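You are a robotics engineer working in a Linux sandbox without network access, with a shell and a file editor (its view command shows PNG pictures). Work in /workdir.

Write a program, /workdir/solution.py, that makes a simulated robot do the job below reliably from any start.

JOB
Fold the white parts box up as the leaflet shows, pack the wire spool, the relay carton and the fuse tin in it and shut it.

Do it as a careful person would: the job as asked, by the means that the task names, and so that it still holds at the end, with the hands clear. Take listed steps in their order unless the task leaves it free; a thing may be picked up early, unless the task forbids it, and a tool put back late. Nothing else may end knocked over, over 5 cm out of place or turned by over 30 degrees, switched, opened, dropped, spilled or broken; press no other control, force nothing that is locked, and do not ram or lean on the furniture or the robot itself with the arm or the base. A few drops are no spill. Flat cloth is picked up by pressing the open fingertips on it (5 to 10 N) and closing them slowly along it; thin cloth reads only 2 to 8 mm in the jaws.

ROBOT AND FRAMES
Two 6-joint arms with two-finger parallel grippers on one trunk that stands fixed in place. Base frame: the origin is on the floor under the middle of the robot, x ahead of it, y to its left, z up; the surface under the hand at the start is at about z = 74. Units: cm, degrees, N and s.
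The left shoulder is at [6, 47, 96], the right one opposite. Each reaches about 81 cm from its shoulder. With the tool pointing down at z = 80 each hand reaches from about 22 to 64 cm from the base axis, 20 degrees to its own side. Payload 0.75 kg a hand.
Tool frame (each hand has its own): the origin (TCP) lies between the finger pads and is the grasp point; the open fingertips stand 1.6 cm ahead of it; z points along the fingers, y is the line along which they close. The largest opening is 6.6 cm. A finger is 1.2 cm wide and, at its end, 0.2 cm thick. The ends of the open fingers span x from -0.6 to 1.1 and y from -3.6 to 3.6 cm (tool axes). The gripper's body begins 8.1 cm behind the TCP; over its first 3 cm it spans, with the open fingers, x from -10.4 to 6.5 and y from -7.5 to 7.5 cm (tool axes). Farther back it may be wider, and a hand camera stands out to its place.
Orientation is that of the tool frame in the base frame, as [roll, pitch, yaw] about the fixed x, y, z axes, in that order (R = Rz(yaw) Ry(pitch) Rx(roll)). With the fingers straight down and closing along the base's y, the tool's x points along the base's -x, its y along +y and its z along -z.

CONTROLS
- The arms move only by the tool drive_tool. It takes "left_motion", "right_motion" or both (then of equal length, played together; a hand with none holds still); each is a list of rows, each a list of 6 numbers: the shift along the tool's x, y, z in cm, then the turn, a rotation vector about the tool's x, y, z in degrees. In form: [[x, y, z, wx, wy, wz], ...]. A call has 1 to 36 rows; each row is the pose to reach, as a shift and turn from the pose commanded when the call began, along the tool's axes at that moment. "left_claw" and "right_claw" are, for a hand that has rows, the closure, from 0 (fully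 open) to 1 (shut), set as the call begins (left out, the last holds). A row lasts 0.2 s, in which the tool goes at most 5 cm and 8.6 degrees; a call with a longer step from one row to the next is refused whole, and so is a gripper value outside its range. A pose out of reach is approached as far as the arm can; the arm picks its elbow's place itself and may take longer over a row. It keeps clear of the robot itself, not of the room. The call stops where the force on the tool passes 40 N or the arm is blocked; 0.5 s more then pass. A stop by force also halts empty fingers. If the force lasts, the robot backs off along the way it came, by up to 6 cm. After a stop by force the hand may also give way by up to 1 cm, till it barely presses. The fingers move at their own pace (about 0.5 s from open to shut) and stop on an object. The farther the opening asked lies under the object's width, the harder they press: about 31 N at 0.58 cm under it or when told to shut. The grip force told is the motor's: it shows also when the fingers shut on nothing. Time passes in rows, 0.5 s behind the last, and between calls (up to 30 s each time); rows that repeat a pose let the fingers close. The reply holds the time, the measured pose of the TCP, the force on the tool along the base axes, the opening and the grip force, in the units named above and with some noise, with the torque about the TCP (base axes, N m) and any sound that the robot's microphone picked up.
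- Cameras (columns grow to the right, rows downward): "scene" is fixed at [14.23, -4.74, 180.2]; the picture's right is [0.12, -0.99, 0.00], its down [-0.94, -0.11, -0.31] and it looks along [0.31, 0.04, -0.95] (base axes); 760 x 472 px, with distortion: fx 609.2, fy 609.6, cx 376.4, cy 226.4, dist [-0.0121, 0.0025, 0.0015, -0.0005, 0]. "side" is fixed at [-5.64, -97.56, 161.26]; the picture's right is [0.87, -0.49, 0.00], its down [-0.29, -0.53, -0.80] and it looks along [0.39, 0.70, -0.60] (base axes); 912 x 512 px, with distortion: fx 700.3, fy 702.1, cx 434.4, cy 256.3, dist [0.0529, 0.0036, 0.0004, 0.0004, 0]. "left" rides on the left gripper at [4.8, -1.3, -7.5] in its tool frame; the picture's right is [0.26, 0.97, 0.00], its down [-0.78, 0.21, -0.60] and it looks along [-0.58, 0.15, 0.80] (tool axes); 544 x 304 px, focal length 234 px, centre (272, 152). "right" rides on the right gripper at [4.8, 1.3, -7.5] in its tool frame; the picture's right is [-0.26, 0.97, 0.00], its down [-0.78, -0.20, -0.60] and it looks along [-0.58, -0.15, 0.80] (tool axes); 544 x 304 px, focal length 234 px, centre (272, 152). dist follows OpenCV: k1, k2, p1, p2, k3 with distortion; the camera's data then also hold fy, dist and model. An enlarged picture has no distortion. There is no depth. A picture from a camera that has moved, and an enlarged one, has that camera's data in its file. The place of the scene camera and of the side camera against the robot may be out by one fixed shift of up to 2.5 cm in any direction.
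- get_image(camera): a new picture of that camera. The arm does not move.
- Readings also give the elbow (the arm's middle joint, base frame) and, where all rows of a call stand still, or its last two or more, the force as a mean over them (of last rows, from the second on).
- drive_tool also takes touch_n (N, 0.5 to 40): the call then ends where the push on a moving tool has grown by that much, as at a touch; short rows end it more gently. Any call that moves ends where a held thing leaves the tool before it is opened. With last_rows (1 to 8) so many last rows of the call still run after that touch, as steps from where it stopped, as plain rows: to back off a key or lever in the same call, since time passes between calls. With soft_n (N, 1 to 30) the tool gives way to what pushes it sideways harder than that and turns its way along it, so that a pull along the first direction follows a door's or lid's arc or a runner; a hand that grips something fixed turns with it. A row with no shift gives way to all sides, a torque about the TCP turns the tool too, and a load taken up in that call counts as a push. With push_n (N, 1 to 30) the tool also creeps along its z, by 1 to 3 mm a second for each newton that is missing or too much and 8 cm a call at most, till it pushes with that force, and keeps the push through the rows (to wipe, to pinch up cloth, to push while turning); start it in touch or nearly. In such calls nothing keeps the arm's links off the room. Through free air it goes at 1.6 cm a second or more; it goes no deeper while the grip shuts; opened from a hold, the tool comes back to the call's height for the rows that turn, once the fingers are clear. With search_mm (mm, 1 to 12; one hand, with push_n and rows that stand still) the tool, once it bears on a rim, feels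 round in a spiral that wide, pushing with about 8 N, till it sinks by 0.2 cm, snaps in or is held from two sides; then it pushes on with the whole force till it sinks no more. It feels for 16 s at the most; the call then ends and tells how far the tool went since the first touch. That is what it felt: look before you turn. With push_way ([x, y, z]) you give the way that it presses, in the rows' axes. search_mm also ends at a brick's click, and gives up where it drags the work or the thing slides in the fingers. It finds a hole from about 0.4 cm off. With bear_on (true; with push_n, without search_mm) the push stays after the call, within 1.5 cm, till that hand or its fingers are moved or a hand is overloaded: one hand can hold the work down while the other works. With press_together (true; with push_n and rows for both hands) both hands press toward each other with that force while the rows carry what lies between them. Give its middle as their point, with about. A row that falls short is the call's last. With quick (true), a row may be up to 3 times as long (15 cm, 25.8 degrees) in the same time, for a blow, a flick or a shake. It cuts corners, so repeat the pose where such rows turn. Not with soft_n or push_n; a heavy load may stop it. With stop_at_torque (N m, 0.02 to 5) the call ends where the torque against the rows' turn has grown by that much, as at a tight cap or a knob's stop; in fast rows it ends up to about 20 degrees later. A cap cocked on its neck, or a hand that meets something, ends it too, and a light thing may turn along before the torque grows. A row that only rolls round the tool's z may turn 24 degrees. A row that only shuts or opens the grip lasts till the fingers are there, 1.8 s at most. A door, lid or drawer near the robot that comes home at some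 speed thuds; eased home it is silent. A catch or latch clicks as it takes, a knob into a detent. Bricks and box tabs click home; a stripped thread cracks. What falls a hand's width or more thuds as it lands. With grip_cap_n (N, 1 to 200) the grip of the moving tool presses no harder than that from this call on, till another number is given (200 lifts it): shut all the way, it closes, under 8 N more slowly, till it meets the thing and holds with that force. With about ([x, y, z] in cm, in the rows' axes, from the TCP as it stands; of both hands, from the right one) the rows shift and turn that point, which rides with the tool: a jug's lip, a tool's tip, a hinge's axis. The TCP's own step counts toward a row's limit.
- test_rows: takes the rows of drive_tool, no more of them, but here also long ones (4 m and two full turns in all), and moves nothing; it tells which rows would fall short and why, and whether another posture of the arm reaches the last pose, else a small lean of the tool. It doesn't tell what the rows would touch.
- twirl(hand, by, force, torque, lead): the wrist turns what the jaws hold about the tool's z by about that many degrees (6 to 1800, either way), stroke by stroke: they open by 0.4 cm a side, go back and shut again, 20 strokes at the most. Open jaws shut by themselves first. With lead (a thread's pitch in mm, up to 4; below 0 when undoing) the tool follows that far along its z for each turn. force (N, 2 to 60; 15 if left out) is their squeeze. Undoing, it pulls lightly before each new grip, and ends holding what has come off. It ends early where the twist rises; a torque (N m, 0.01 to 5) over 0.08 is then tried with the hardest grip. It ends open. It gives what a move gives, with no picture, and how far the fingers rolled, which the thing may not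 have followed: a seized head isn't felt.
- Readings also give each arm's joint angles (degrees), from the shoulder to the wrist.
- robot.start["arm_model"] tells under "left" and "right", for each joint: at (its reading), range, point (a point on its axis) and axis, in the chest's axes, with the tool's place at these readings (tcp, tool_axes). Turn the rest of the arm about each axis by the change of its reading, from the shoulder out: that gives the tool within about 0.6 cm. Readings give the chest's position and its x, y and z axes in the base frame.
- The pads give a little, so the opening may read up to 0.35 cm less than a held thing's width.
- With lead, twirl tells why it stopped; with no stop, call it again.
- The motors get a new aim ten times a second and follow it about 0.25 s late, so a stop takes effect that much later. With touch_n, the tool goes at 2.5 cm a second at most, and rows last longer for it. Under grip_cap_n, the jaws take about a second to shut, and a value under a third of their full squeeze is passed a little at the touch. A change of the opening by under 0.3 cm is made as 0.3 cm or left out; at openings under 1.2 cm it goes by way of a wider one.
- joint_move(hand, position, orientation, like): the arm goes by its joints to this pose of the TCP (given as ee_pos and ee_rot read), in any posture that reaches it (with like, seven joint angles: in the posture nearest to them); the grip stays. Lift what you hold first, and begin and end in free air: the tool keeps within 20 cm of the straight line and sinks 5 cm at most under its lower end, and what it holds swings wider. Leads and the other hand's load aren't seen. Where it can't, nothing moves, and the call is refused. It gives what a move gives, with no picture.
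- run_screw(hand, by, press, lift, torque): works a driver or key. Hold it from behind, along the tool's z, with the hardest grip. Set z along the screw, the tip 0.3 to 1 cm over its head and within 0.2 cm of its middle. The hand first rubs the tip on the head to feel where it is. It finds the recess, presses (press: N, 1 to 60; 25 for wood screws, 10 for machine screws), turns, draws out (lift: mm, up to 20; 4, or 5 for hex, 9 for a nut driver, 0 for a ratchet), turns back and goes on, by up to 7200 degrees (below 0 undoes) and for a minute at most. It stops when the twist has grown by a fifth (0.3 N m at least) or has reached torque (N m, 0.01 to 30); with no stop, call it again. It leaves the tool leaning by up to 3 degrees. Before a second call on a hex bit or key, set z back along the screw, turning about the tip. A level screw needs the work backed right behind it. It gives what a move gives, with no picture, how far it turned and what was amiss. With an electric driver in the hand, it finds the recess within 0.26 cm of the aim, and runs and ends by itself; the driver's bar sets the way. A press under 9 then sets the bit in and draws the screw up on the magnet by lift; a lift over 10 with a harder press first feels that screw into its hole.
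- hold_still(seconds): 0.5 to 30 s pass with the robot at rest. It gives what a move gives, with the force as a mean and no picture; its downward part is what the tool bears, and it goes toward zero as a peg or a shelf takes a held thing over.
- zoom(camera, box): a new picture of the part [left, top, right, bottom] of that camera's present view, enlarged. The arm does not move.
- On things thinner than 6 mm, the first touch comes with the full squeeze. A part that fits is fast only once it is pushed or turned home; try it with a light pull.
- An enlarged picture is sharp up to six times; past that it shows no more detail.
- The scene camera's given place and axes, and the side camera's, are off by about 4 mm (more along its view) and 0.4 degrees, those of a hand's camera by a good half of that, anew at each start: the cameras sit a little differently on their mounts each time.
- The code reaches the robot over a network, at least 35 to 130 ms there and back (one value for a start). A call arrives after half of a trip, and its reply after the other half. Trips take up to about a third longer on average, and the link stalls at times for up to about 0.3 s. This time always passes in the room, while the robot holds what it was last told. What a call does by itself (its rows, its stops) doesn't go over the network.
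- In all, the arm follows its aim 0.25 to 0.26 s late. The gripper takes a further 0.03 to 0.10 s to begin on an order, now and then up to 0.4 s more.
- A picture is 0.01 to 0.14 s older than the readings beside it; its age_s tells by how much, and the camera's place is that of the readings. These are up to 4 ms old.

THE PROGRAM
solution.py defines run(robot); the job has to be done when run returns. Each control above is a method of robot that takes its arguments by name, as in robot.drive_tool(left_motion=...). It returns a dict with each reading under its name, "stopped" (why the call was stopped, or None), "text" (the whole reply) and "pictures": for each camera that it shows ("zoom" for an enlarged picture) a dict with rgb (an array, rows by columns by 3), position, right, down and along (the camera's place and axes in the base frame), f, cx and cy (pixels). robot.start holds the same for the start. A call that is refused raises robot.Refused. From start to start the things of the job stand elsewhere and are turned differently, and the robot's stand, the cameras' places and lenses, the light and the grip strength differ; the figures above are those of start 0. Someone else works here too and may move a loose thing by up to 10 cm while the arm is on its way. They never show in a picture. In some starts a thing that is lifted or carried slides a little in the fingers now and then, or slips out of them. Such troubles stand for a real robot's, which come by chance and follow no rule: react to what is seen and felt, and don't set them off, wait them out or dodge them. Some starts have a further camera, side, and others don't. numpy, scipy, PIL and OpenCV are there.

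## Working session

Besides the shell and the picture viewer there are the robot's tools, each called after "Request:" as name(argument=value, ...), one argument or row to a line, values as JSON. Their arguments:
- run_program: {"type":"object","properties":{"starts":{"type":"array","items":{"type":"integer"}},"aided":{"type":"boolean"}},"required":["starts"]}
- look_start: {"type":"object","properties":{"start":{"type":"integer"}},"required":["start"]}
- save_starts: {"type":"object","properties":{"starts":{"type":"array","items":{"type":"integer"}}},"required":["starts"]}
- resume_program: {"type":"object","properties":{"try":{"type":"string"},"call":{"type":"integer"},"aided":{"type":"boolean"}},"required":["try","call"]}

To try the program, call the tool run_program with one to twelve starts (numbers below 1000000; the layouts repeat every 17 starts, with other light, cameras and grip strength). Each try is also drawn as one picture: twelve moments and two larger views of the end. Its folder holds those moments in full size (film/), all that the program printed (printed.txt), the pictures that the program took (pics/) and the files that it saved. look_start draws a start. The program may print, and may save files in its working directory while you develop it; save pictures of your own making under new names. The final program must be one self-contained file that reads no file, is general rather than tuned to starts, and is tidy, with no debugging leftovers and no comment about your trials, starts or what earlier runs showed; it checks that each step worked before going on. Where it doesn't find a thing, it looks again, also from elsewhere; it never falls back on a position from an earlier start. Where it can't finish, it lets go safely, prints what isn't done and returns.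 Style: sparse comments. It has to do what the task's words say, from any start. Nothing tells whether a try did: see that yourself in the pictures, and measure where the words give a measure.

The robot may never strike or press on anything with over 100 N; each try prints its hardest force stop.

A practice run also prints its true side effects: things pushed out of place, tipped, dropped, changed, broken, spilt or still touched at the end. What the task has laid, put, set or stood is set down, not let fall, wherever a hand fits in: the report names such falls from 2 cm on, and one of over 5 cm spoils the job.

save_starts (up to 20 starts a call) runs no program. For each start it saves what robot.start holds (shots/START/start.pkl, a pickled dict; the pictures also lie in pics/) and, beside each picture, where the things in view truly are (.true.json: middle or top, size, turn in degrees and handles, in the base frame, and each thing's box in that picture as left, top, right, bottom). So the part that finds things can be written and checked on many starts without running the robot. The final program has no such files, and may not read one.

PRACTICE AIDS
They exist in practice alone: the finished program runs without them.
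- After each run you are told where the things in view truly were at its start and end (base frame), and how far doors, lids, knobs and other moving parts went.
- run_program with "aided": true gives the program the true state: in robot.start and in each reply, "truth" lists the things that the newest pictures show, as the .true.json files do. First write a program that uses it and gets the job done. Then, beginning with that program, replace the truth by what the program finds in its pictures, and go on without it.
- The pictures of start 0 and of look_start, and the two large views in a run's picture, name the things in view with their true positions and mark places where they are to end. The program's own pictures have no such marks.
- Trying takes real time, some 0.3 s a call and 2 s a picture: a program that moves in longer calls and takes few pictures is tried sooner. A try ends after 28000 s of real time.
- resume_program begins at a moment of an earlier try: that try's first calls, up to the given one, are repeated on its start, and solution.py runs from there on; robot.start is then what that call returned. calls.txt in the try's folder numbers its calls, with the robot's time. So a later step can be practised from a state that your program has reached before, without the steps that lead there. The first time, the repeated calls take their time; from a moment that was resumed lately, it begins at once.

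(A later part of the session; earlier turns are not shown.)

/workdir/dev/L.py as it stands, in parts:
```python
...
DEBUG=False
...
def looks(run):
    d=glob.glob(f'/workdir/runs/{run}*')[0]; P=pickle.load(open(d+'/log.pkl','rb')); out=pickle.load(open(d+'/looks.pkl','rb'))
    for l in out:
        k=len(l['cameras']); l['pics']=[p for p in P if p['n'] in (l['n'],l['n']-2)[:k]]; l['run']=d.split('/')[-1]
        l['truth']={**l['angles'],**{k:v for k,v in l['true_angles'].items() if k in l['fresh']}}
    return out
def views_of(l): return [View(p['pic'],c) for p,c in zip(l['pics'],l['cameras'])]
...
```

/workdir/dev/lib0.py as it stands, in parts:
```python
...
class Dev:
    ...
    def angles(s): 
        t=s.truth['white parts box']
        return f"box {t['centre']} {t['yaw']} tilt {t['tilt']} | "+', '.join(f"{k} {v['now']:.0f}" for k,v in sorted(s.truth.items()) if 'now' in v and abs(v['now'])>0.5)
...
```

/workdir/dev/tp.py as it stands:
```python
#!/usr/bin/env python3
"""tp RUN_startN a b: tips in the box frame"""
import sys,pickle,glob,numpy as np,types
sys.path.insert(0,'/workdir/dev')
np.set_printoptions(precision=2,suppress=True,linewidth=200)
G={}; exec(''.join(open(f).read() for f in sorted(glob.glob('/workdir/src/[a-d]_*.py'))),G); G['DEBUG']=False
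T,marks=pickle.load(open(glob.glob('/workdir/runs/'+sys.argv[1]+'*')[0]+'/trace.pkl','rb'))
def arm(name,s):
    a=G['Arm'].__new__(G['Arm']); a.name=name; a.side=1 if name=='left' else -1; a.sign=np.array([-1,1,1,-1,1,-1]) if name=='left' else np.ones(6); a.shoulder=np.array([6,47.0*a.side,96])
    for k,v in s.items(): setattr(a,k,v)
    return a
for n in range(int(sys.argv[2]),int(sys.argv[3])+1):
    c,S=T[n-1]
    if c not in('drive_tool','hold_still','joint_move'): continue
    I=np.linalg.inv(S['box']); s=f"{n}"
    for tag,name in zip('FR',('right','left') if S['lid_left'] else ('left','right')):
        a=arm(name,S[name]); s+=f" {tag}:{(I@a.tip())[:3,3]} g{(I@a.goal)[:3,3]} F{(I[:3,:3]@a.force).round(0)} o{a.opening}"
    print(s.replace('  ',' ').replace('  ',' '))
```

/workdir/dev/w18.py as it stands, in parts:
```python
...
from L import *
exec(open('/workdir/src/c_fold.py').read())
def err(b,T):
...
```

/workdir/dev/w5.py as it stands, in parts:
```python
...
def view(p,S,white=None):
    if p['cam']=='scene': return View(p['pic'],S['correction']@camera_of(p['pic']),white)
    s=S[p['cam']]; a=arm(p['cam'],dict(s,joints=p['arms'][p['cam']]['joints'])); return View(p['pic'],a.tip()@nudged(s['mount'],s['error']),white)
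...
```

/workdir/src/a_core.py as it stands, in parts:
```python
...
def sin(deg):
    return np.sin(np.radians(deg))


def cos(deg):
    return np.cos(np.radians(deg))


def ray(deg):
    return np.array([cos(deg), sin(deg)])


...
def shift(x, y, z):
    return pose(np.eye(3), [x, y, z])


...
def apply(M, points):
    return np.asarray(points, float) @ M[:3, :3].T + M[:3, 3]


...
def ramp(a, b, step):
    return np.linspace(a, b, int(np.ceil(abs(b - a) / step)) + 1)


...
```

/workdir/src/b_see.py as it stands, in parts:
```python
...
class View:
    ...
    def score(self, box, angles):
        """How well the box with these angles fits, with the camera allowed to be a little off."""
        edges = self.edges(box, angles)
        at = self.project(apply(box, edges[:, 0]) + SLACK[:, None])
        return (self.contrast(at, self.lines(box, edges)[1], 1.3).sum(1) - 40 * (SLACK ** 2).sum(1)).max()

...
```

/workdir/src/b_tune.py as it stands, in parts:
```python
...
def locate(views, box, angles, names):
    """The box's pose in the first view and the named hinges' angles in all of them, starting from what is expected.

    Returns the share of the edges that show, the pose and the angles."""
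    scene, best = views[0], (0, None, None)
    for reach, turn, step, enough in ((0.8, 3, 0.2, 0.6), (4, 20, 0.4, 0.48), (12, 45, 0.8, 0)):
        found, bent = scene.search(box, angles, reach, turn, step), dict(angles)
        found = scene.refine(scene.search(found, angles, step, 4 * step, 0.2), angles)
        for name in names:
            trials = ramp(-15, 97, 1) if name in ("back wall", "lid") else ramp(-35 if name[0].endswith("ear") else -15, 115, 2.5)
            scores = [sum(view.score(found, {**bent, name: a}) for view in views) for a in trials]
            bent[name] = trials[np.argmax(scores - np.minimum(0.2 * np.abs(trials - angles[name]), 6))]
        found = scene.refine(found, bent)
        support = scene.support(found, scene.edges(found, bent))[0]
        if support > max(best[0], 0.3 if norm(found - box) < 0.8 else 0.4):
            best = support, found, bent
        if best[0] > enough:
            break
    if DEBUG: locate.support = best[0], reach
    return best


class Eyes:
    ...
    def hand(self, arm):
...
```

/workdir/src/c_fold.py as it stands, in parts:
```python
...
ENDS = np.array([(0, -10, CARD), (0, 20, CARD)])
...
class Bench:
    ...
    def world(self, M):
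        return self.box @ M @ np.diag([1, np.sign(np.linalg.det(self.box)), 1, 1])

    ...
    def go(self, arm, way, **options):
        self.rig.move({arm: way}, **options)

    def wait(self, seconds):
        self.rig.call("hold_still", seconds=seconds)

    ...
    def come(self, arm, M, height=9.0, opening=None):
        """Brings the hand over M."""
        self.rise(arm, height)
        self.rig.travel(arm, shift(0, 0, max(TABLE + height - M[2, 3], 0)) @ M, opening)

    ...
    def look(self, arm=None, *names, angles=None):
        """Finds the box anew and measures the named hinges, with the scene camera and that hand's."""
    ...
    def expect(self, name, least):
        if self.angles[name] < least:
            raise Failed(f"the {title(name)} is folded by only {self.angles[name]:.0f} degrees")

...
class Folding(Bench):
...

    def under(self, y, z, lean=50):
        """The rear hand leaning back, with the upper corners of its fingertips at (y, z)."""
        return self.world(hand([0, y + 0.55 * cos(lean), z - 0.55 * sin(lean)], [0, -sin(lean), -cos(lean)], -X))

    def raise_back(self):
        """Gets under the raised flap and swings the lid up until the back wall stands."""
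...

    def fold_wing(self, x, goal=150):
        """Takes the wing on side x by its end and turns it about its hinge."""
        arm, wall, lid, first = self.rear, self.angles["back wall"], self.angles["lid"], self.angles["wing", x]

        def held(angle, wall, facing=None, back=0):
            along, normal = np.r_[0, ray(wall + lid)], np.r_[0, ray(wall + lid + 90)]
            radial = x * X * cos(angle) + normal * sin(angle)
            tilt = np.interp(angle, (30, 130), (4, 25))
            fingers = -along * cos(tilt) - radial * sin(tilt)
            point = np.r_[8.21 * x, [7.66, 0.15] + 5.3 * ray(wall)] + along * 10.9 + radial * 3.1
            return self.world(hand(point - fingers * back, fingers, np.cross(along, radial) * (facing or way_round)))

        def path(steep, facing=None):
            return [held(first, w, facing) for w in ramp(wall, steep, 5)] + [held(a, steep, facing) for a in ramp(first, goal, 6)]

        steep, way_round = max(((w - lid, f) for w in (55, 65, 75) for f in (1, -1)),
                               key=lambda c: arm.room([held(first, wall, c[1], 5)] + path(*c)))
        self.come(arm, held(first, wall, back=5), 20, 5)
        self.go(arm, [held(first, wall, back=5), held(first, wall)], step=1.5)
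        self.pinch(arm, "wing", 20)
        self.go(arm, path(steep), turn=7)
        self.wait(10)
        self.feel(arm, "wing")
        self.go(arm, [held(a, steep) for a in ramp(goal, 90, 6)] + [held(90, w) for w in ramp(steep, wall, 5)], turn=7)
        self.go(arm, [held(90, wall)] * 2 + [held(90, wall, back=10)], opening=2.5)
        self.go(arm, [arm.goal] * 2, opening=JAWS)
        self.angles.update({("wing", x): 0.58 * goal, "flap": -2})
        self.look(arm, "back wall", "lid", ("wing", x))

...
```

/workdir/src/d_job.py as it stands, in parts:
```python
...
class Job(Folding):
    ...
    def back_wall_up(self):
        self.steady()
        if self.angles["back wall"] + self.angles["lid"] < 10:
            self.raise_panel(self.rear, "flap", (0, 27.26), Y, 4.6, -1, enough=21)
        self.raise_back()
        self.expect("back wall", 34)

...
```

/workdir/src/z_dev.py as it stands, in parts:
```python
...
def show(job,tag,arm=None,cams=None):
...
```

```bash
cd /workdir; sed -n '/^\[7 /,/^\[15 /p' runs/062_start48/out.txt | cut -c1-1200; python3 dev/tp.py 062_start48 336 350;  python3 dev/tp.py 062_start48 370 384; python3 dev/tp.py 062_start48 476 488
```

```text
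[7 back ears in n279 t582] 286:s62 | 293:s56R4 be--8 | 304:s51R4 be-90 | 
[8 back ears in n304 t639] 308:s59R4 be+-18 | 319:s60 be+90 | 
[9 back wall up n319 t683] 324:s60 flap0 | 334:s61 flap15 | 344:s61 flap30 | !! 347 ['stopped in row 12 (right hand): the force on the tool passed its limit at 40 N (the readings are from after the stop); the comma | RETRY 347 the move was stopped: stopped in row 12 (right hand): the force on the tool passed its limit at 40 N (the readings are from after the stop); the commanded pose is now the measured one
358:s67 bw0 lid0 w+0 w-0 flap30 | 366:s58R4 flap30 | 369 under: e[ 0.1 0.1 -0.2] F[-1 -0 -2] op 2.94 | 371 back up: s+=90 s-=89 wt=86 iw=93 lid=41 flap=32 e[-0.1 0.1 0.2] F[2 2 1] op 2.94 | 376:s31R12 e0.5 bw44 lid0(19)BAD flap32 | 
[10 wings in n376 t808] !! 381 ['stopped in row 31 (left hand): the force on the tool passed its limit at 43 N (the readings are from after the stop); the comman | RETRY 381 the move was stopped: stopped in row 31 (left hand): the force on the tool passed its limit at 43 N (the readings are from after the stop); the commanded pose is now the measured one
391:s59R4 bw44(29)BAD lid1(21)BAD w+0 w-55(47) flap32(25) | 397:s55R4 | 411:s43R12 bw42 lid1 w-88 | 
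[11 wings in n411 t922] 422:s50R4 bw42 lid1 w+88 | 
[12 flap in n422 t974] 423:s57R4 flap10(1) | 433:s62 bw6 flap68 | 
[13 wings creased n433 t1017] 442:s60 w-102 | 
[14 wings creased n442 t1050] 450:s59R4 w+100 | 
[15 wire spool packed n450 t1083] 453:s61 | 457:wire 1.10 d0.2 e0.2 | 461 grasped: e[ 0.4 -0 -0.2] F[ 3 -1 0] op 4.71 | 463 set down: e[ 0.5 -0.1 -0.1] F[ 3 -4 5] op 4.71 | 
336 F:[ 0.14 -7.12 5.71] g[ 0.12 -6.81 5.92] F[ 0. -1. 22.] o3.04 R:[ 0.02 29.02 0.36] g[ 0. 29.13 0.37] F[ 2. 4. 20.] o5.08
337 F:[ 0.13 -7.12 5.71] g[ 0.12 -6.81 5.92] F[-0. -1. 23.] o3.04 R:[-0.01 28.4 1.73] g[-0. 28.38 1.84] F[ 1. 8. 24.] o4.5
338 F:[ 0.13 -7.13 5.71] g[ 0.12 -6.81 5.92] F[-0. 0. 23.] o3.04 R:[-0.01 28.38 1.73] g[-0. 28.38 1.84] F[ 2. 7. 24.] o4.5
339 F:[ 0.15 -7.11 5.72] g[ 0.12 -6.81 5.92] F[ 1. -1. 23.] o3.04 R:[-0.08 28.33 1.95] g[ 0. 28.34 1.81] F[0. 3. 1.] o4.9
340 F:[ 0.15 -7.11 5.71] g[ 0.12 -6.81 5.92] F[ 0. -1. 24.] o3.04 R:[-0.08 28.71 2.25] g[ 0. 28.73 2.12] F[-3. -3. 1.] o5.89
341 F:[ 0.15 -7.11 5.72] g[ 0.12 -6.81 5.92] F[ 1. -1. 22.] o3.04 R:[ 0.16 29.41 0.63] g[ 0. 29.36 0.6 ] F[-2. -2. -2.] o5.89
343 F:[ 0.15 -7.11 5.72] g[ 0.12 -6.81 5.92] F[-0. -0. 22.] o3.04 R:[ 0.2 29.37 0.62] g[ 0. 29.36 0.6 ] F[-3. -1. -2.] o5.89
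345 F:[ 0.16 -7.1 5.72] g[ 0.12 -6.8 5.92] F[ 1. -0. 22.] o3.04 R:[ 0.07 29.23 8.07] g[ 0. 29.37 8. ] F[ 0. 1. -2.] o5.89
346 F:[ 0.16 -7.1 5.72] g[ 0.12 -6.8 5.92] F[-0. 1. 22.] o3.04 R:[-0.1 33.9 8.14] g[ 0. 33.89 8. ] F[ 0. -1. 2.] o2.94
347 F:[ 0.17 -7.04 5.75] g[ 0.12 -6.8 5.92] F[-1. 0. 3.] o3.04 R:[-0.04 32.51 0.24] g[ 0. 31.19 0.41] F[-1. -0. 0.] o2.94
348 F:[ 0.09 -7.06 5.79] g[ 0.17 -7.04 5.75] F[-0. 0. 1.] o4.25 R:[-0.03 32.55 0.24] g[-0.04 32.51 0.24] F[-1. 1. -1.] o2.94
349 F:[ 0.37 -9.61 9.47] g[ 0.15 -9.46 10.12] F[-2. 3. -1.] o4.25 R:[-0.03 32.56 0.24] g[-0.04 32.51 0.24] F[ 0. -0. -0.] o2.94
350 F:[ 0.15 -9.58 11.49] g[ 0.15 -9.46 12. ] F[ 0. 1. -1.] o4.25 R:[-0.03 32.56 0.24] g[-0.04 32.51 0.24] F[-0. 1. -0.] o2.94
370 F:[ 0.18 -7.34 5.72] g[ 0.05 -6.92 5.92] F[-0. 0. 22.] o3.01 R:[-0.12 5.07 18.21] g[ 0. 4.77 17.99] F[2. 2. 2.] o2.94
371 F:[ 0.18 -7.35 5.72] g[ 0.05 -6.92 5.92] F[ 0. -2. 21.] o3.01 R:[-0.15 4.84 18.24] g[ 0. 4.77 17.99] F[2. 2. 1.] o2.94
373 F:[ 0.19 -7.27 5.75] g[ 0.05 -6.92 5.92] F[-1. 1. 20.] o3.01 R:[ 0.03 29.67 11.41] g[ 0. 29.72 10.99] F[ 2. -0. 1.] o2.94
375 F:[ 0.19 -7.27 5.75] g[ 0.05 -6.92 5.92] F[-1. 0. 21.] o3.01 R:[ 0.07 29.69 11.43] g[ 0. 29.72 10.99] F[ 2. -1. -0.] o2.94
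377 F:[ 0.14 -7.81 5.75] g[-0.01 -7.46 5.92] F[-1. 0. 20.] o3.01 R:[-0.09 29.2 20.02] g[-0.11 29.18 20. ] F[ 0. -0. -2.] o2.94
378 F:[ 0.14 -7.82 5.75] g[-0.01 -7.46 5.92] F[-1. -0. 21.] o3.01 R:[-11.83 23.02 20.03] g[-11.66 22.9 20. ] F[ 4. -0. 1.] o4.96
379 F:[ 0.15 -7.82 5.75] g[-0.01 -7.46 5.92] F[-1. 0. 21.] o3.01 R:[-11.2 19.35 11.47] g[-11.31 19.31 11.4 ] F[-0. 1. 1.] o4.96
380 F:[ 0.15 -7.81 5.75] g[-0.01 -7.46 5.92] F[-1. -0. 20.] o3.01 R:[-11.21 19.53 11.18] g[-11.31 19.31 11.4 ] F[1. 1. 1.] o0.22
381 F:[ 0.68 -7.35 6.81] g[-0.01 -7.46 5.92] F[-0. 0. 2.] o3.01 R:[-6.59 11.1 16.22] g[-5.53 10.36 16.2 ] F[2. 3. 1.] o1.08
382 F:[ 0.67 -7.3 6.82] g[ 0.68 -7.35 6.81] F[-0. -1. 1.] o4.19 R:[-6.61 11.13 16.23] g[-6.59 11.1 16.22] F[3. 4. 2.] o1.05
383 F:[ 0.77 -9.93 10.6 ] g[ 0.65 -9.84 11.15] F[-3. 2. -1.] o4.19 R:[-6.62 11.09 16.25] g[-6.59 11.1 16.22] F[3. 1. 1.] o1.02
384 F:[ 0.67 -9.9 11.53] g[ 0.65 -9.84 12. ] F[ 0. -0. -2.] o4.19 R:[-6.63 11.08 16.26] g[-6.59 11.1 16.22] F[3. 2. 1.] o1.02
476 F:[ 11.36 -49. 28.4 ] g[ 11.31 -48.95 28. ] F[1. 0. 0.] o6.6 R:[-11.81 44.23 2.99] g[-11.83 44.12 3.25] F[-0. 0. 1.] o6.6
477 F:[ 11.35 -49. 28.42] g[ 11.31 -48.95 28. ] F[-0. -0. -2.] o6.6 R:[-11.7 44.25 0.23] g[-11.83 44.12 0.45] F[3. 0. 4.] o6.6
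478 F:[ 11.33 -49.01 28.45] g[ 11.31 -48.95 28. ] F[-1. 1. -1.] o6.6 R:[-11.67 44.4 0.23] g[-11.83 44.12 0.45] F[3. 1. 6.] o3.91
479 F:[ 11.34 -49.03 28.45] g[ 11.31 -48.95 28. ] F[-1. 0. -0.] o6.6 R:[-3.08 -2.44 6.49] g[-3.2 -2.3 6.95] F[2. 4. 1.] o3.91
480 F:[ 11.32 -49.03 28.46] g[ 11.31 -48.95 28. ] F[-0. 1. 0.] o6.6 R:[-3.34 -2.34 0.77] g[-3.2 -2.3 0.75] F[1. 5. 6.] o3.91
481 F:[ 11.32 -49.04 28.47] g[ 11.31 -48.95 28. ] F[-0. -0. -0.] o6.6 R:[-3.35 -2.29 0.44] g[-3.2 -2.3 0.75] F[0. 2. 3.] o4.9
482 F:[ 11.32 -49.04 28.48] g[ 11.31 -48.95 28. ] F[-0. 0. -0.] o6.6 R:[-3.24 -2.26 8.75] g[-3.2 -2.3 9.25] F[-1. 1. -2.] o4.9
483 F:[ 11.32 -49.04 28.49] g[ 11.31 -48.95 28. ] F[-0. -1. -0.] o6.6 R:[-3.5 -2.49 9.19] g[-3.2 -2.3 9.25] F[-4. -4. -1.] o6.6
484 F:[ 11.32 -49.04 28.49] g[ 11.31 -48.95 28. ] F[-0. 1. 0.] o6.6 R:[-3.49 -2.49 9.21] g[-3.2 -2.3 9.25] F[-2. -4. -1.] o6.6
487 F:[ 11.29 -48.99 28.45] g[ 11.32 -49.04 28.49] F[0. 1. 0.] o6.6 R:[-3.45 -2.53 9.31] g[-3.2 -2.3 9.25] F[-2. -3. -1.] o6.6
488 F:[ 11.15 -48.94 27.92] g[ 11.31 -48.95 28. ] F[1. 1. 1.] o6.6 R:[-3.45 -2.53 9.32] g[-3.2 -2.3 9.25] F[-3. -3. -1.] o6.6
```

```bash
cd /workdir; dev/m 062_start48 3 620 0.9 332-358 374-391 469-494
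```

```text
13
```

View /workdir/v/m.png

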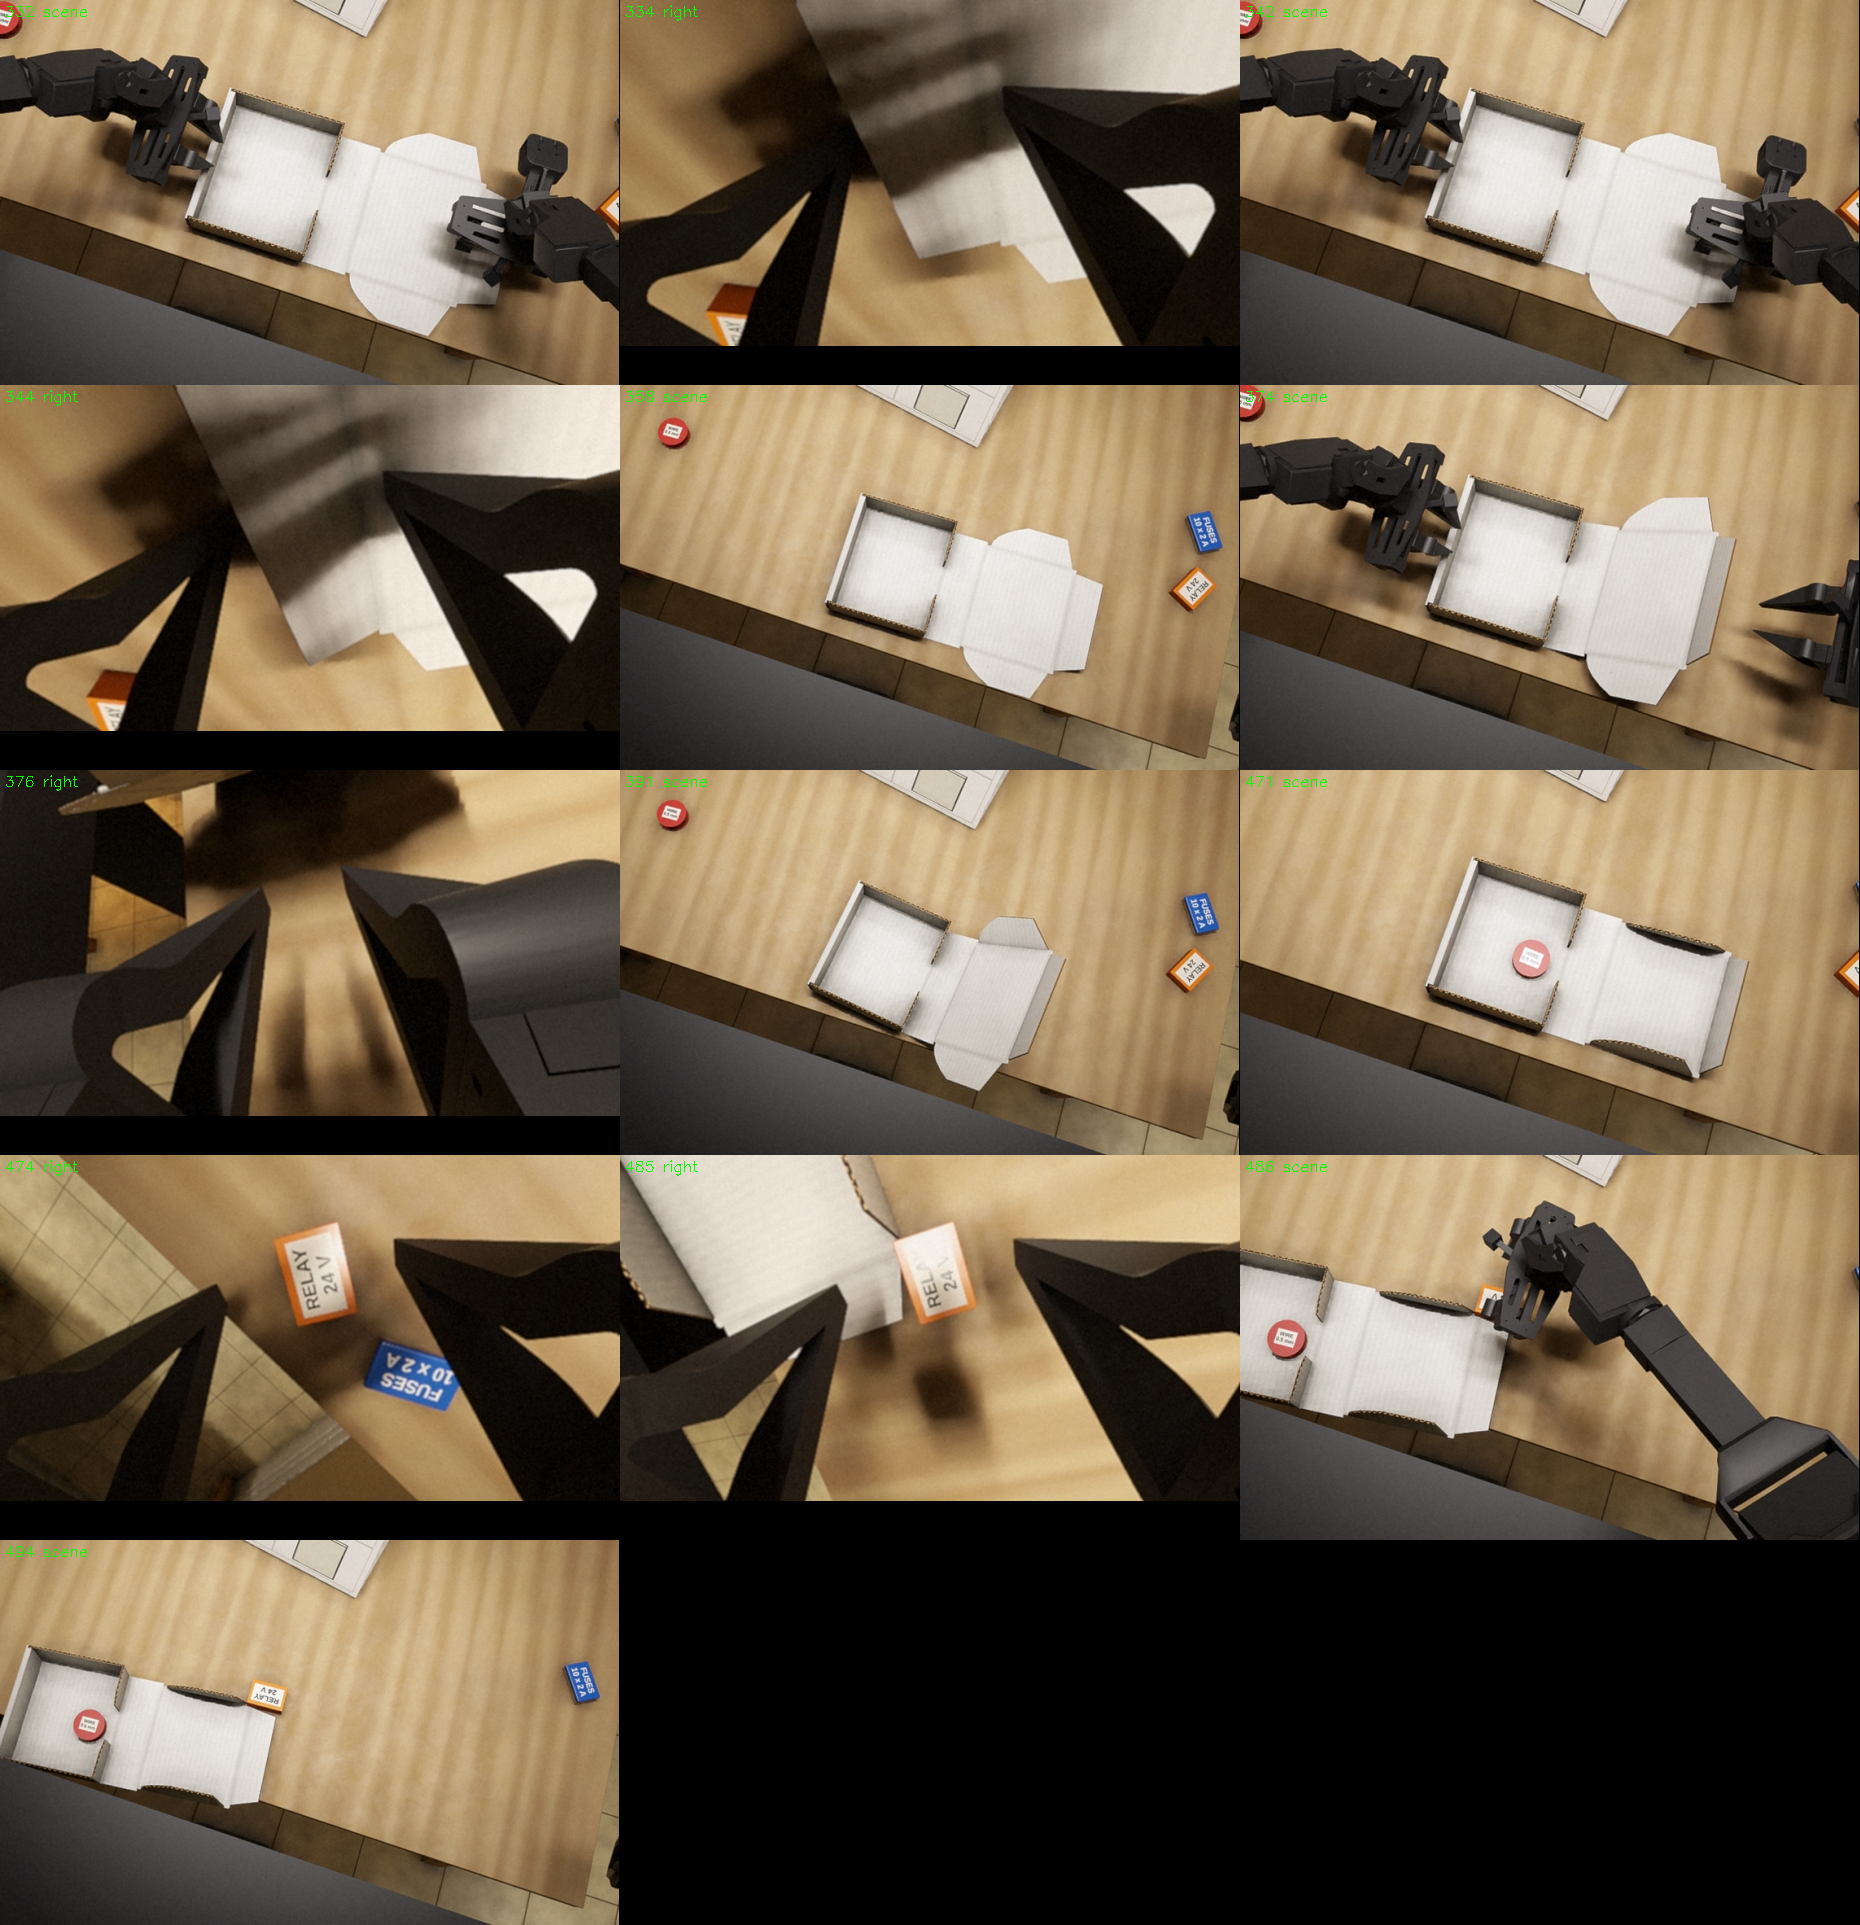

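```bash
cd /workdir; for d in runs/056_* runs/060_* runs/062_*; do echo "$(basename $d) $(sed -n '/^\[9 /,/^\[13 /p' $d/out.txt | tr '\n' ' ' | grep -oE "under: [^|]*|back up:[^|]*\| [^|]*|flap in[^|]*\|[^|]*" | sed -E 's/op [0-9.]+//g; s/(s\+|s-|wt|iw|be\+|be-|fw|fe\+|fe-)=[0-9]+ //g; s/flap in n[0-9]+ t[0-9]+\]//' | tr '\n' ' ')"; done
```

```text
056_start26 back up: tilt 2 lid=13 flap=26 e[-0.3 -0.1 0.1] F[ 2 2 -0]  | 346:s67 bw43 lid0 flap25   370:s67 flap0 | 380:s66 bw-1 flap65  
056_start27 back up: lid=14 flap=32 e[-0.3 -0.2 0.5] F[0 1 2]  | 370:s63 bw42 lid0 flap32   394:s61 flap0 | 404:s59R4 bw1 flap65  
056_start28 back up: lid=30 e[-0 -0.1 0.3] F[ 2 2 -0]  | 340:s55R4 e0.5 bw26 lid1(30)BAD flap32(27)   365:s54R4 e0.6 flap-2(-12) | 376:s55R4 bw7 flap65  
056_start29 back up: tilt 2 lid=12 flap=26 e[-0.4 0.3 0.2] F[ 1 1 -0]  | 380:s69 bw42 lid1 flap22   404:s67 flap-5(0) | 414:s61R4 bw-1 flap65  
056_start30 back up: tilt 2 lid=13 flap=30 e[-0.3 -0.1 0.1] F[1 2 1]  | 354:s74 bw43 lid0 flap28   378:s74 flap0 | 388:s75 bw0 flap65  
056_start31 back up: tilt 2 lid=12 flap=26 e[-0.3 0.1 0.1] F[1 2 1]  | 355:s67 bw43 lid0 flap22(26)   379:s65 flap-2 | 389:s60R4 bw1 flap65  
056_start32 back up: lid=14 flap=35 e[-0.3 0 0 ] F[1 2 1]  | 343:s62 bw42 lid0 flap35   367:s65 e0.4 flap0(4) | 377:s63 bw0 flap62  
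056_start33 back up: tilt 2 lid=13 flap=24 e[-0.3 -0 0 ] F[1 2 1]  | 337:s68 bw44 lid0 flap20(24)   361:s68 flap-2 | 371:s68 bw1 flap65  
060_start18 under: e[ 0.1 0.1 -0.2] F[-1 0 -1]   back up: lid=25 flap=33 e[-0.2 0 0 ] F[1 2 1]  | 344:s56R4 bw49 lid0(12)BAD flap30   368:s64 e0.4 flap2(-5) | 378:s59R4 e0.4 bw3 flap68  
060_start19 under: e[ 0.2 0.2 -0.1] F[-1 -0 -1]   back up: lid=21 flap=32 e[-0.3 0.1 -0.1] F[2 1 0]  | 322:s70 bw48 lid0(9) flap30   346:s74 flap0 | 356:s71 e0.4 bw1 flap62  
060_start28 under: e[-0.2 0.1 -0.2] F[-1 0 -1]   back up: lid=34 flap=34 e[-0.2 0 0.1] F[ 2 3 -0]  | 336:s48R4 e0.5 bw50 lid-1(16)BAD flap32   360:s57R4 e0.5 flap0(-6) | 370:s57R4 e0.5 bw4 flap68  
060_start34 under: e[-0 0.1 -0.2] F[-2 1 -2]   back up: lid=18 flap=30 e[-0.3 0.1 -0 ] F[1 2 0]  | 329:s50R4 bw48 lid0(7) flap28   353:s56R4 flap-2(1) | 363:s60R4 bw4 flap65  
060_start37 under: e[ 0.2 0.1 -0.2] F[-3 -0 -2]   back up: lid=18 flap=32 e[-0.2 -0 0.1] F[1 1 1]  | 352:s63 e0.4 bw47 lid1(7) flap32   376:s67 flap-2(3) | 386:s66 bw3 flap68  
060_start38 under: e[ 0.2 0.1 -0.2] F[-1 1 -2]   back up: lid=14 flap=31 e[-0.2 0.1 0 ] F[1 2 0]  | 352:s64 bw48 lid0(5) flap28(31)   376:s68 flap2(-2) | 386:s61 bw1 flap65  
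060_start39 under: e[ 0.3 0.2 -0.2] F[-0 1 -2]   back up: lid=20 flap=32 e[-0.3 -0.1 0.1] F[1 2 0]  | 330:s55R4 bw48 lid0(9) flap30   354:s52R4 flap-2 | 364:s50R4 e0.8 BADPOSE bw2 flap65  
060_start40 under: e[ 0.2 0.1 -0.2] F[0 1 0]   back up: lid=19 flap=32 e[-0.1 0.1 -0 ] F[2 2 0]  | 353:s58R4 bw47 lid0(8) flap32   377:s64 flap2 | 387:s63 bw5 flap65  
062_start41 under: e[-0 0.4 -0.2] F[-1 -0 -1]   back up: lid=15 flap=30 e[-0.3 -0 0.1] F[1 1 1]  | 311:s60R4 bw47 lid1(6) flap30   335:s60 flap-2 | 345:s63 bw1 flap68  
062_start42 under: e[ 0.2 0.3 -0.1] F[-2 1 -3]   back up: lid=15 flap=26 e[-0.4 -0 0.3] F[1 2 0]  | 344:s54R4 bw48 lid0(6) flap22(26)   368:s67 flap-2(-7) | 378:s60 bw0 flap65  
062_start43 under: e[ 0.1 0.1 -0.2] F[-2 0 -3]   back up: tilt 2 lid=13 flap=26 e[-0.4 0.1 0.2] F[2 2 0]  | 347:s66 bw43 lid0 flap25   371:s59R4 flap-2(1) | 381:s59R4 bw-1 flap68  
062_start44 under: e[ 0.2 -0 -0.1] F[-1 1 -2]   back up: lid=14 flap=32 e[-0.4 0.2 -0.1] F[1 2 1]  | 337:s63 bw43 lid0 flap30   361:s65 flap-2 | 371:s59R4 bw-1 flap65  
062_start45 under: e[ 0 0.3 -0.1] F[-1 1 -2]   back up: lid=23 flap=32 e[-0.1 0 0.1] F[1 2 0]  | 339:s58R4 e0.5 bw49 lid0(10) flap30   363:s58R4 e0.6 flap12(2)BAD | 373:s59R4 e0.6 bw2 flap62  
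062_start46 under: e[ 0.1 0.2 -0.2] F[-2 1 -1]   back up: lid=43 flap=27 e[-0.3 -0 -0 ] F[2 2 1]  | 353:s50R4 bw40 lid0(20)BAD flap25   377:s56R4 flap0 | 387:s57R4 bw4 flap65  
062_start47 under: e[ 0.2 0.4 -0.2] F[-2 1 -2]   back up: lid=21 flap=32 e[-0.2 0.1 0.1] F[2 2 0]  | 353:s62 bw47 lid0(9) flap32   377:s59R4 flap0(-5) | 387:s57R4 bw1 flap62  
062_start48 under: e[ 0.1 0.1 -0.2] F[-1 -0 -2]   back up: lid=41 flap=32 e[-0.1 0.1 0.2] F[2 2 1]  | 376:s31R12 e0.5 bw44 lid0(19)BAD flap32   423:s57R4 flap10(1) | 433:s62 bw6 flap68  
062_start49 under: e[ 0.1 0.2 -0.2] F[-2 1 -2]   back up: lid=37 flap=32 e[-0.3 -0 0.1] F[1 2 0]  | 350:s53R4 e0.4 bw50 lid0(18)BAD flap28(32)   374:s65 flap-2 | 384:s62 e0.5 bw6 flap65  
062_start50 under: e[ 0.1 0.1 -0.2] F[-2 0 -2]   back up: lid=15 flap=28 e[-0.2 -0.1 0.1] F[ 1 2 -1]  | 337:s67 bw47 lid0(5) flap28   361:s69 flap5(-1) | 371:s65 bw2 flap65  
062_start53 under: e[ 0.2 0.1 -0.2] F[-1 1 -2]   back up: lid=21 flap=27 e[-0.2 -0.1 -0 ] F[0 2 1]  | 322:s53R4 bw48 lid0(10) flap30   346:s62 e0.4 flap0(-5) | 356:s60 bw3 flap68  
062_start54 under: e[-0 0.7 -0.2] F[-2 6 3]   back up: lid=37 flap=32 e[-0.1 -0.1 0.3] F[2 2 1]  | 352:s58R4 e0.4 bw38 lid1(17)BAD flap32   376:s60R4 flap-2(1) | 386:s60 bw4 flap68  
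```

```bash
cd /workdir; grep -n -A12 "def raise_back" /tmp/src_bak3/c_fold.py; for d in runs/060_* runs/062_*; do echo "$(basename $d) $(sed -n '/^\[10 /,/^\[12 /p' $d/out.txt | grep -v '^\[12' | tr '\n' ' ' | sed -E 's/\[[^]]*\]//g' | cut -c1-200)"; done
```

```text
328:    def raise_back(self):
329-        """Gets under the raised flap and swings the lid up until the back wall stands."""
330-        arm = self.rear
331-        self.come(arm, self.under(33.5, 1.1), 8, 3)
332-        way = [self.under(33.5, 1.1), self.under(30.8, 1.1)]
333-        for a in ramp(4, 100, 4):
334-            way.append(self.under(*([7.66, 0] + np.interp(a, (4, 40, 100), (23.1, 21.5, 19)) * ray(a))))
335-        self.go(arm, way, step=1.5)
336-        self.wait(10)
337-        if DEBUG: show(self, 'back up', arm, ['side'])
338-        self.go(arm, way[:9:-1] + [shift(*self.way(Y) * 4) @ way[10]])
339-        self.angles["back wall"] = 43
340-        self.look(arm, "back wall", "lid", "flap")
060_start18  356:s63 bw45 lid0 w-85 |   367:s57R4 e0.4 bw45 lid-2 w+88 |  
060_start19  334:s74 bw45 lid1 w-85 |   345:s74 bw44 lid1 w+90 |  
060_start28  348:s58R4 e0.6 bw47 lid-1 w-85 |   359:s56R4 e0.5 bw44 lid-1 w+85 |  
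060_start34  341:s55R4 e0.4 bw43 lid0 w-88 |   352:s57R4 bw43 lid0 w+90 |  
060_start37  364:s67 bw45 lid1 w-88 |   375:s64 bw45 lid1 w+88 |  
060_start38  364:s68 bw45 lid0 w-85 |   375:s67 bw43 lid2 w+90 |  
060_start39  342:s56R4 bw43 lid0 w-88 |   353:s55R4 bw43 lid0 w+88 |  
060_start40  365:s54R4 bw43 lid0 w-88 |   376:s59R4 bw42 lid1 w+90 |  
062_start41  323:s63 bw46 lid1 w-88 |   334:s60R4 bw45 lid2 w+88 |  
062_start42  356:s50R4 e0.7 bw42 lid0 w-88 |   367:s66 bw40 lid0 w+85 |  
062_start43  359:s62 bw41 lid0 w-85 |   370:s59R4 bw41 lid1 w+88 |  
062_start44  349:s65 bw41 lid0 w-85 |   360:s64 bw40 lid1 w+88 |  
062_start45  351:s59R4 e0.4 bw45 lid1 w-85 |   362:s54R4 e0.6 bw42 lid1 w+88 |  
062_start46  365:s58R4 bw40 lid0 w-88 |   376:s59R4 bw42 lid0 w+85 |  
062_start47  365:s65 bw43 lid0 w-82(86) |   376:s60 bw43 lid0 w+88 |  
062_start48  !! 381  422:s50R4 bw42 lid1 w+88 |  
062_start49  362:s63 bw46 lid0 w-88 |   373:s64 bw44 lid1 w+88 |  
062_start50  349:s72R4 bw45 lid-2 w-85 |   360:s65 bw45 lid-2 w+88 |  
062_start53  334:s61R4 bw43 lid0 w-88 |   345:s59R4 e0.5 bw43 lid0 w+85 |  
062_start54  364:s62 bw40 lid1 w-88 |   375:s58R4 bw40 lid1 w+85 |  
```

```bash
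cd /workdir; cp -r src /tmp/src_bak5; python3 - <<'E'
import re
def sub(f,a,b):
    s=open(f).read(); assert s.count(a)==1,(f,a,s.count(a)); open(f,'w').write(s.replace(a,b))
c='src/c_fold.py'; d='src/d_job.py'; t='src/b_tune.py'; b='src/b_see.py'; g='src/b_things.py'
s=open(c).read(); i=s.index('    def raise_back'); j=s.index('    def fold_wing')
s=s[:i]+'''    def raise_back(self):
        """Gets under the raised flap and swings the lid up until the back wall stands."""
        arm = self.rear
        self.come(arm, self.under(33.5, 1.1), 8, 3)
        way = [self.under(33.5, 1.1), self.under(30.8, 1.1)]
        for a in ramp(4, 100, 4):
            way.append(self.under(*([7.66, 0] + np.interp(a, (4, 40, 100), (23.1, 21.5, 19)) * ray(a))))
        self.go(arm, way, step=1.5)
        self.wait(10)
        if DEBUG: show(self, 'back up', arm, ['side'])
        self.go(arm, way[:9:-1] + [shift(*self.way(Y) * 4) @ way[10]])
        self.angles["back wall"] = 43
        self.look(arm, "back wall", "lid", "flap")

'''+s[j:]
open(c,'w').write(s)
sub(c,'''    def under(self, y, z, lean=50):
        """The rear hand leaning back, with the upper corners of its fingertips at (y, z)."""
        return self.world(hand([0, y + 0.55 * cos(lean), z - 0.55 * sin(lean)], [0, -sin(lean), -cos(lean)], -X))''',
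'''    def under(self, y, z):
        """The rear hand leaning back, with the upper corners of its fingertips at (y, z)."""
        return self.world(hand([0, y + 0.55 * cos(50), z - 0.55 * sin(50)], [0, -sin(50), -cos(50)], -X))''')
sub(d,'enough=21','enough=24')
sub(d,'self.expect("back wall", 34)','self.expect("back wall", 25)')
sub(t,'''            trials = ramp(-15, 97, 1) if name in ("back wall", "lid") else ramp(-35 if name[0].endswith("ear") else -15, 115, 2.5)
            scores = [sum(view.score(found, {**bent, name: a}) for view in views) for a in trials]
            bent[name] = trials[np.argmax(scores - np.minimum(0.2 * np.abs(trials - angles[name]), 6))]
''','''            values = ramp(-15, 97, 1) if name in ("back wall", "lid") else ramp(-35 if name[0].endswith("ear") else -15, 115, 2.5)
            trials = [{**bent, name: a} for a in values]
            if name == "lid" and "back wall" in names:  # the lid's end may also stay where it is
                trials += [{**bent, "lid": a, "back wall": bent["back wall"] - 0.73 * (a - bent["lid"])} for a in values]
            bent = max(trials, key=lambda t: sum(view.score(found, t) for view in views) - min(0.2 * abs(t[name] - angles[name]), 6))
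''')
E
cd dev; cat > w20.py <<'E'
"""re-run looks with both back wall and lid"""
from L import *
exec(open('/workdir/src/c_fold.py').read())
def err(b,T): return 9 if b is None else norm(apply(b,ENDS)-apply(T,ENDS),axis=1).max()
for d in sorted(sum((glob.glob(f'/workdir/runs/{r}*') for r in sys.argv[1:]),[])):
    run=d.split('/')[-1]; s=run
    for l in looks(run):
        if tuple(l['names'])==('back wall','lid','flap') and len(l['pics'])==2:
            vs=views_of(l); T=l['true_box']; A=l['true_angles']; F=l['found_angles']
            sup,b,a=locate(vs,l['box'],l['angles'],l['names'])
            s+=f" | {l['n']} T {A['back wall'] if 'back wall' in l['fresh'] else -1:.0f} {A['lid']:.0f} was {F['back wall']:.0f} {F['lid']:.0f} e{err(l['found'],T):.1f} now {a['back wall']:.0f} {a['lid']:.0f} s{sup:.2f} e{err(b,T):.1f}"
    print(s,flush=True)
E
(python3 w20.py 062_start4[5689] 062_start5[34] 060_start28 > /tmp/o1.txt & python3 w20.py 056_start2[679] 056_start3[01] 062_start4[34] > /tmp/o2.txt; wait); cat /tmp/o1.txt /tmp/o2.txt
```

```text
060_start28 | 336 T -1 16 was 50 -1 e0.5 now 51 -2 s0.47 e0.5 | 451 T -1 8 was 15 0 e0.4 now 15 0 s0.54 e0.4
062_start45 | 339 T -1 10 was 49 0 e0.5 now 46 4 s0.59 e0.5 | 456 T -1 7 was 16 0 e0.6 now 14 3 s0.54 e0.6
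062_start46 | 353 T -1 20 was 40 0 e0.3 now 28 17 s0.61 e0.2 | 471 T -1 8 was 15 -2 e0.5 now 12 4 s0.54 e0.4
062_start48 | 376 T -1 19 was 44 0 e0.5 now 41 4 s0.42 e0.7
062_start49 | 350 T -1 18 was 50 0 e0.4 now 46 6 s0.57 e0.4 | 469 T -1 9 was 15 0 e0.3 now 14 2 s0.55 e0.3
062_start53 | 322 T -1 10 was 48 0 e0.3 now 39 12 s0.60 e0.4 | 476 T -1 7 was 17 -1 e0.4 now 14 2 s0.52 e0.5
062_start54 | 352 T -1 17 was 38 1 e0.4 now 31 9 s0.67 e0.3 | 469 T -1 10 was 16 0 e0.2 now 17 -2 s0.60 e0.2
056_start26 | 346 T -1 0 was 43 0 e0.2 now 43 0 s0.67 e0.2 | 460 T -1 -0 was 11 0 e0.5 now 11 0 s0.57 e0.5
056_start27 | 370 T -1 0 was 42 0 e0.1 now 47 -7 s0.63 e0.1 | 484 T -1 -0 was 9 0 e0.2 now 5 5 s0.47 e0.2
056_start29 | 380 T -1 0 was 42 1 e0.1 now 46 -4 s0.67 e0.1 | 493 T -1 -0 was 11 -2 e0.2 now 14 -5 s0.56 e0.2
056_start30 | 354 T -1 0 was 43 0 e0.1 now 45 -3 s0.69 e0.1 | 470 T -1 -0 was 12 -1 e0.1 now 12 -1 s0.62 e0.1
056_start31 | 355 T -1 0 was 43 0 e0.3 now 45 -3 s0.61 e0.3 | 471 T -1 -0 was 11 1 e0.2 now 11 1 s0.61 e0.2
062_start43 | 347 T -1 0 was 43 0 e0.3 now 42 2 s0.66 e0.3 | 482 T -1 -0 was 11 -2 e0.1 now 14 -5 s0.57 e0.1
062_start44 | 337 T -1 0 was 43 0 e0.2 now 44 -1 s0.63 e0.1 | 453 T -1 -0 was 3 7 e0.0 now -3 8 s0.54 e0.2
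```

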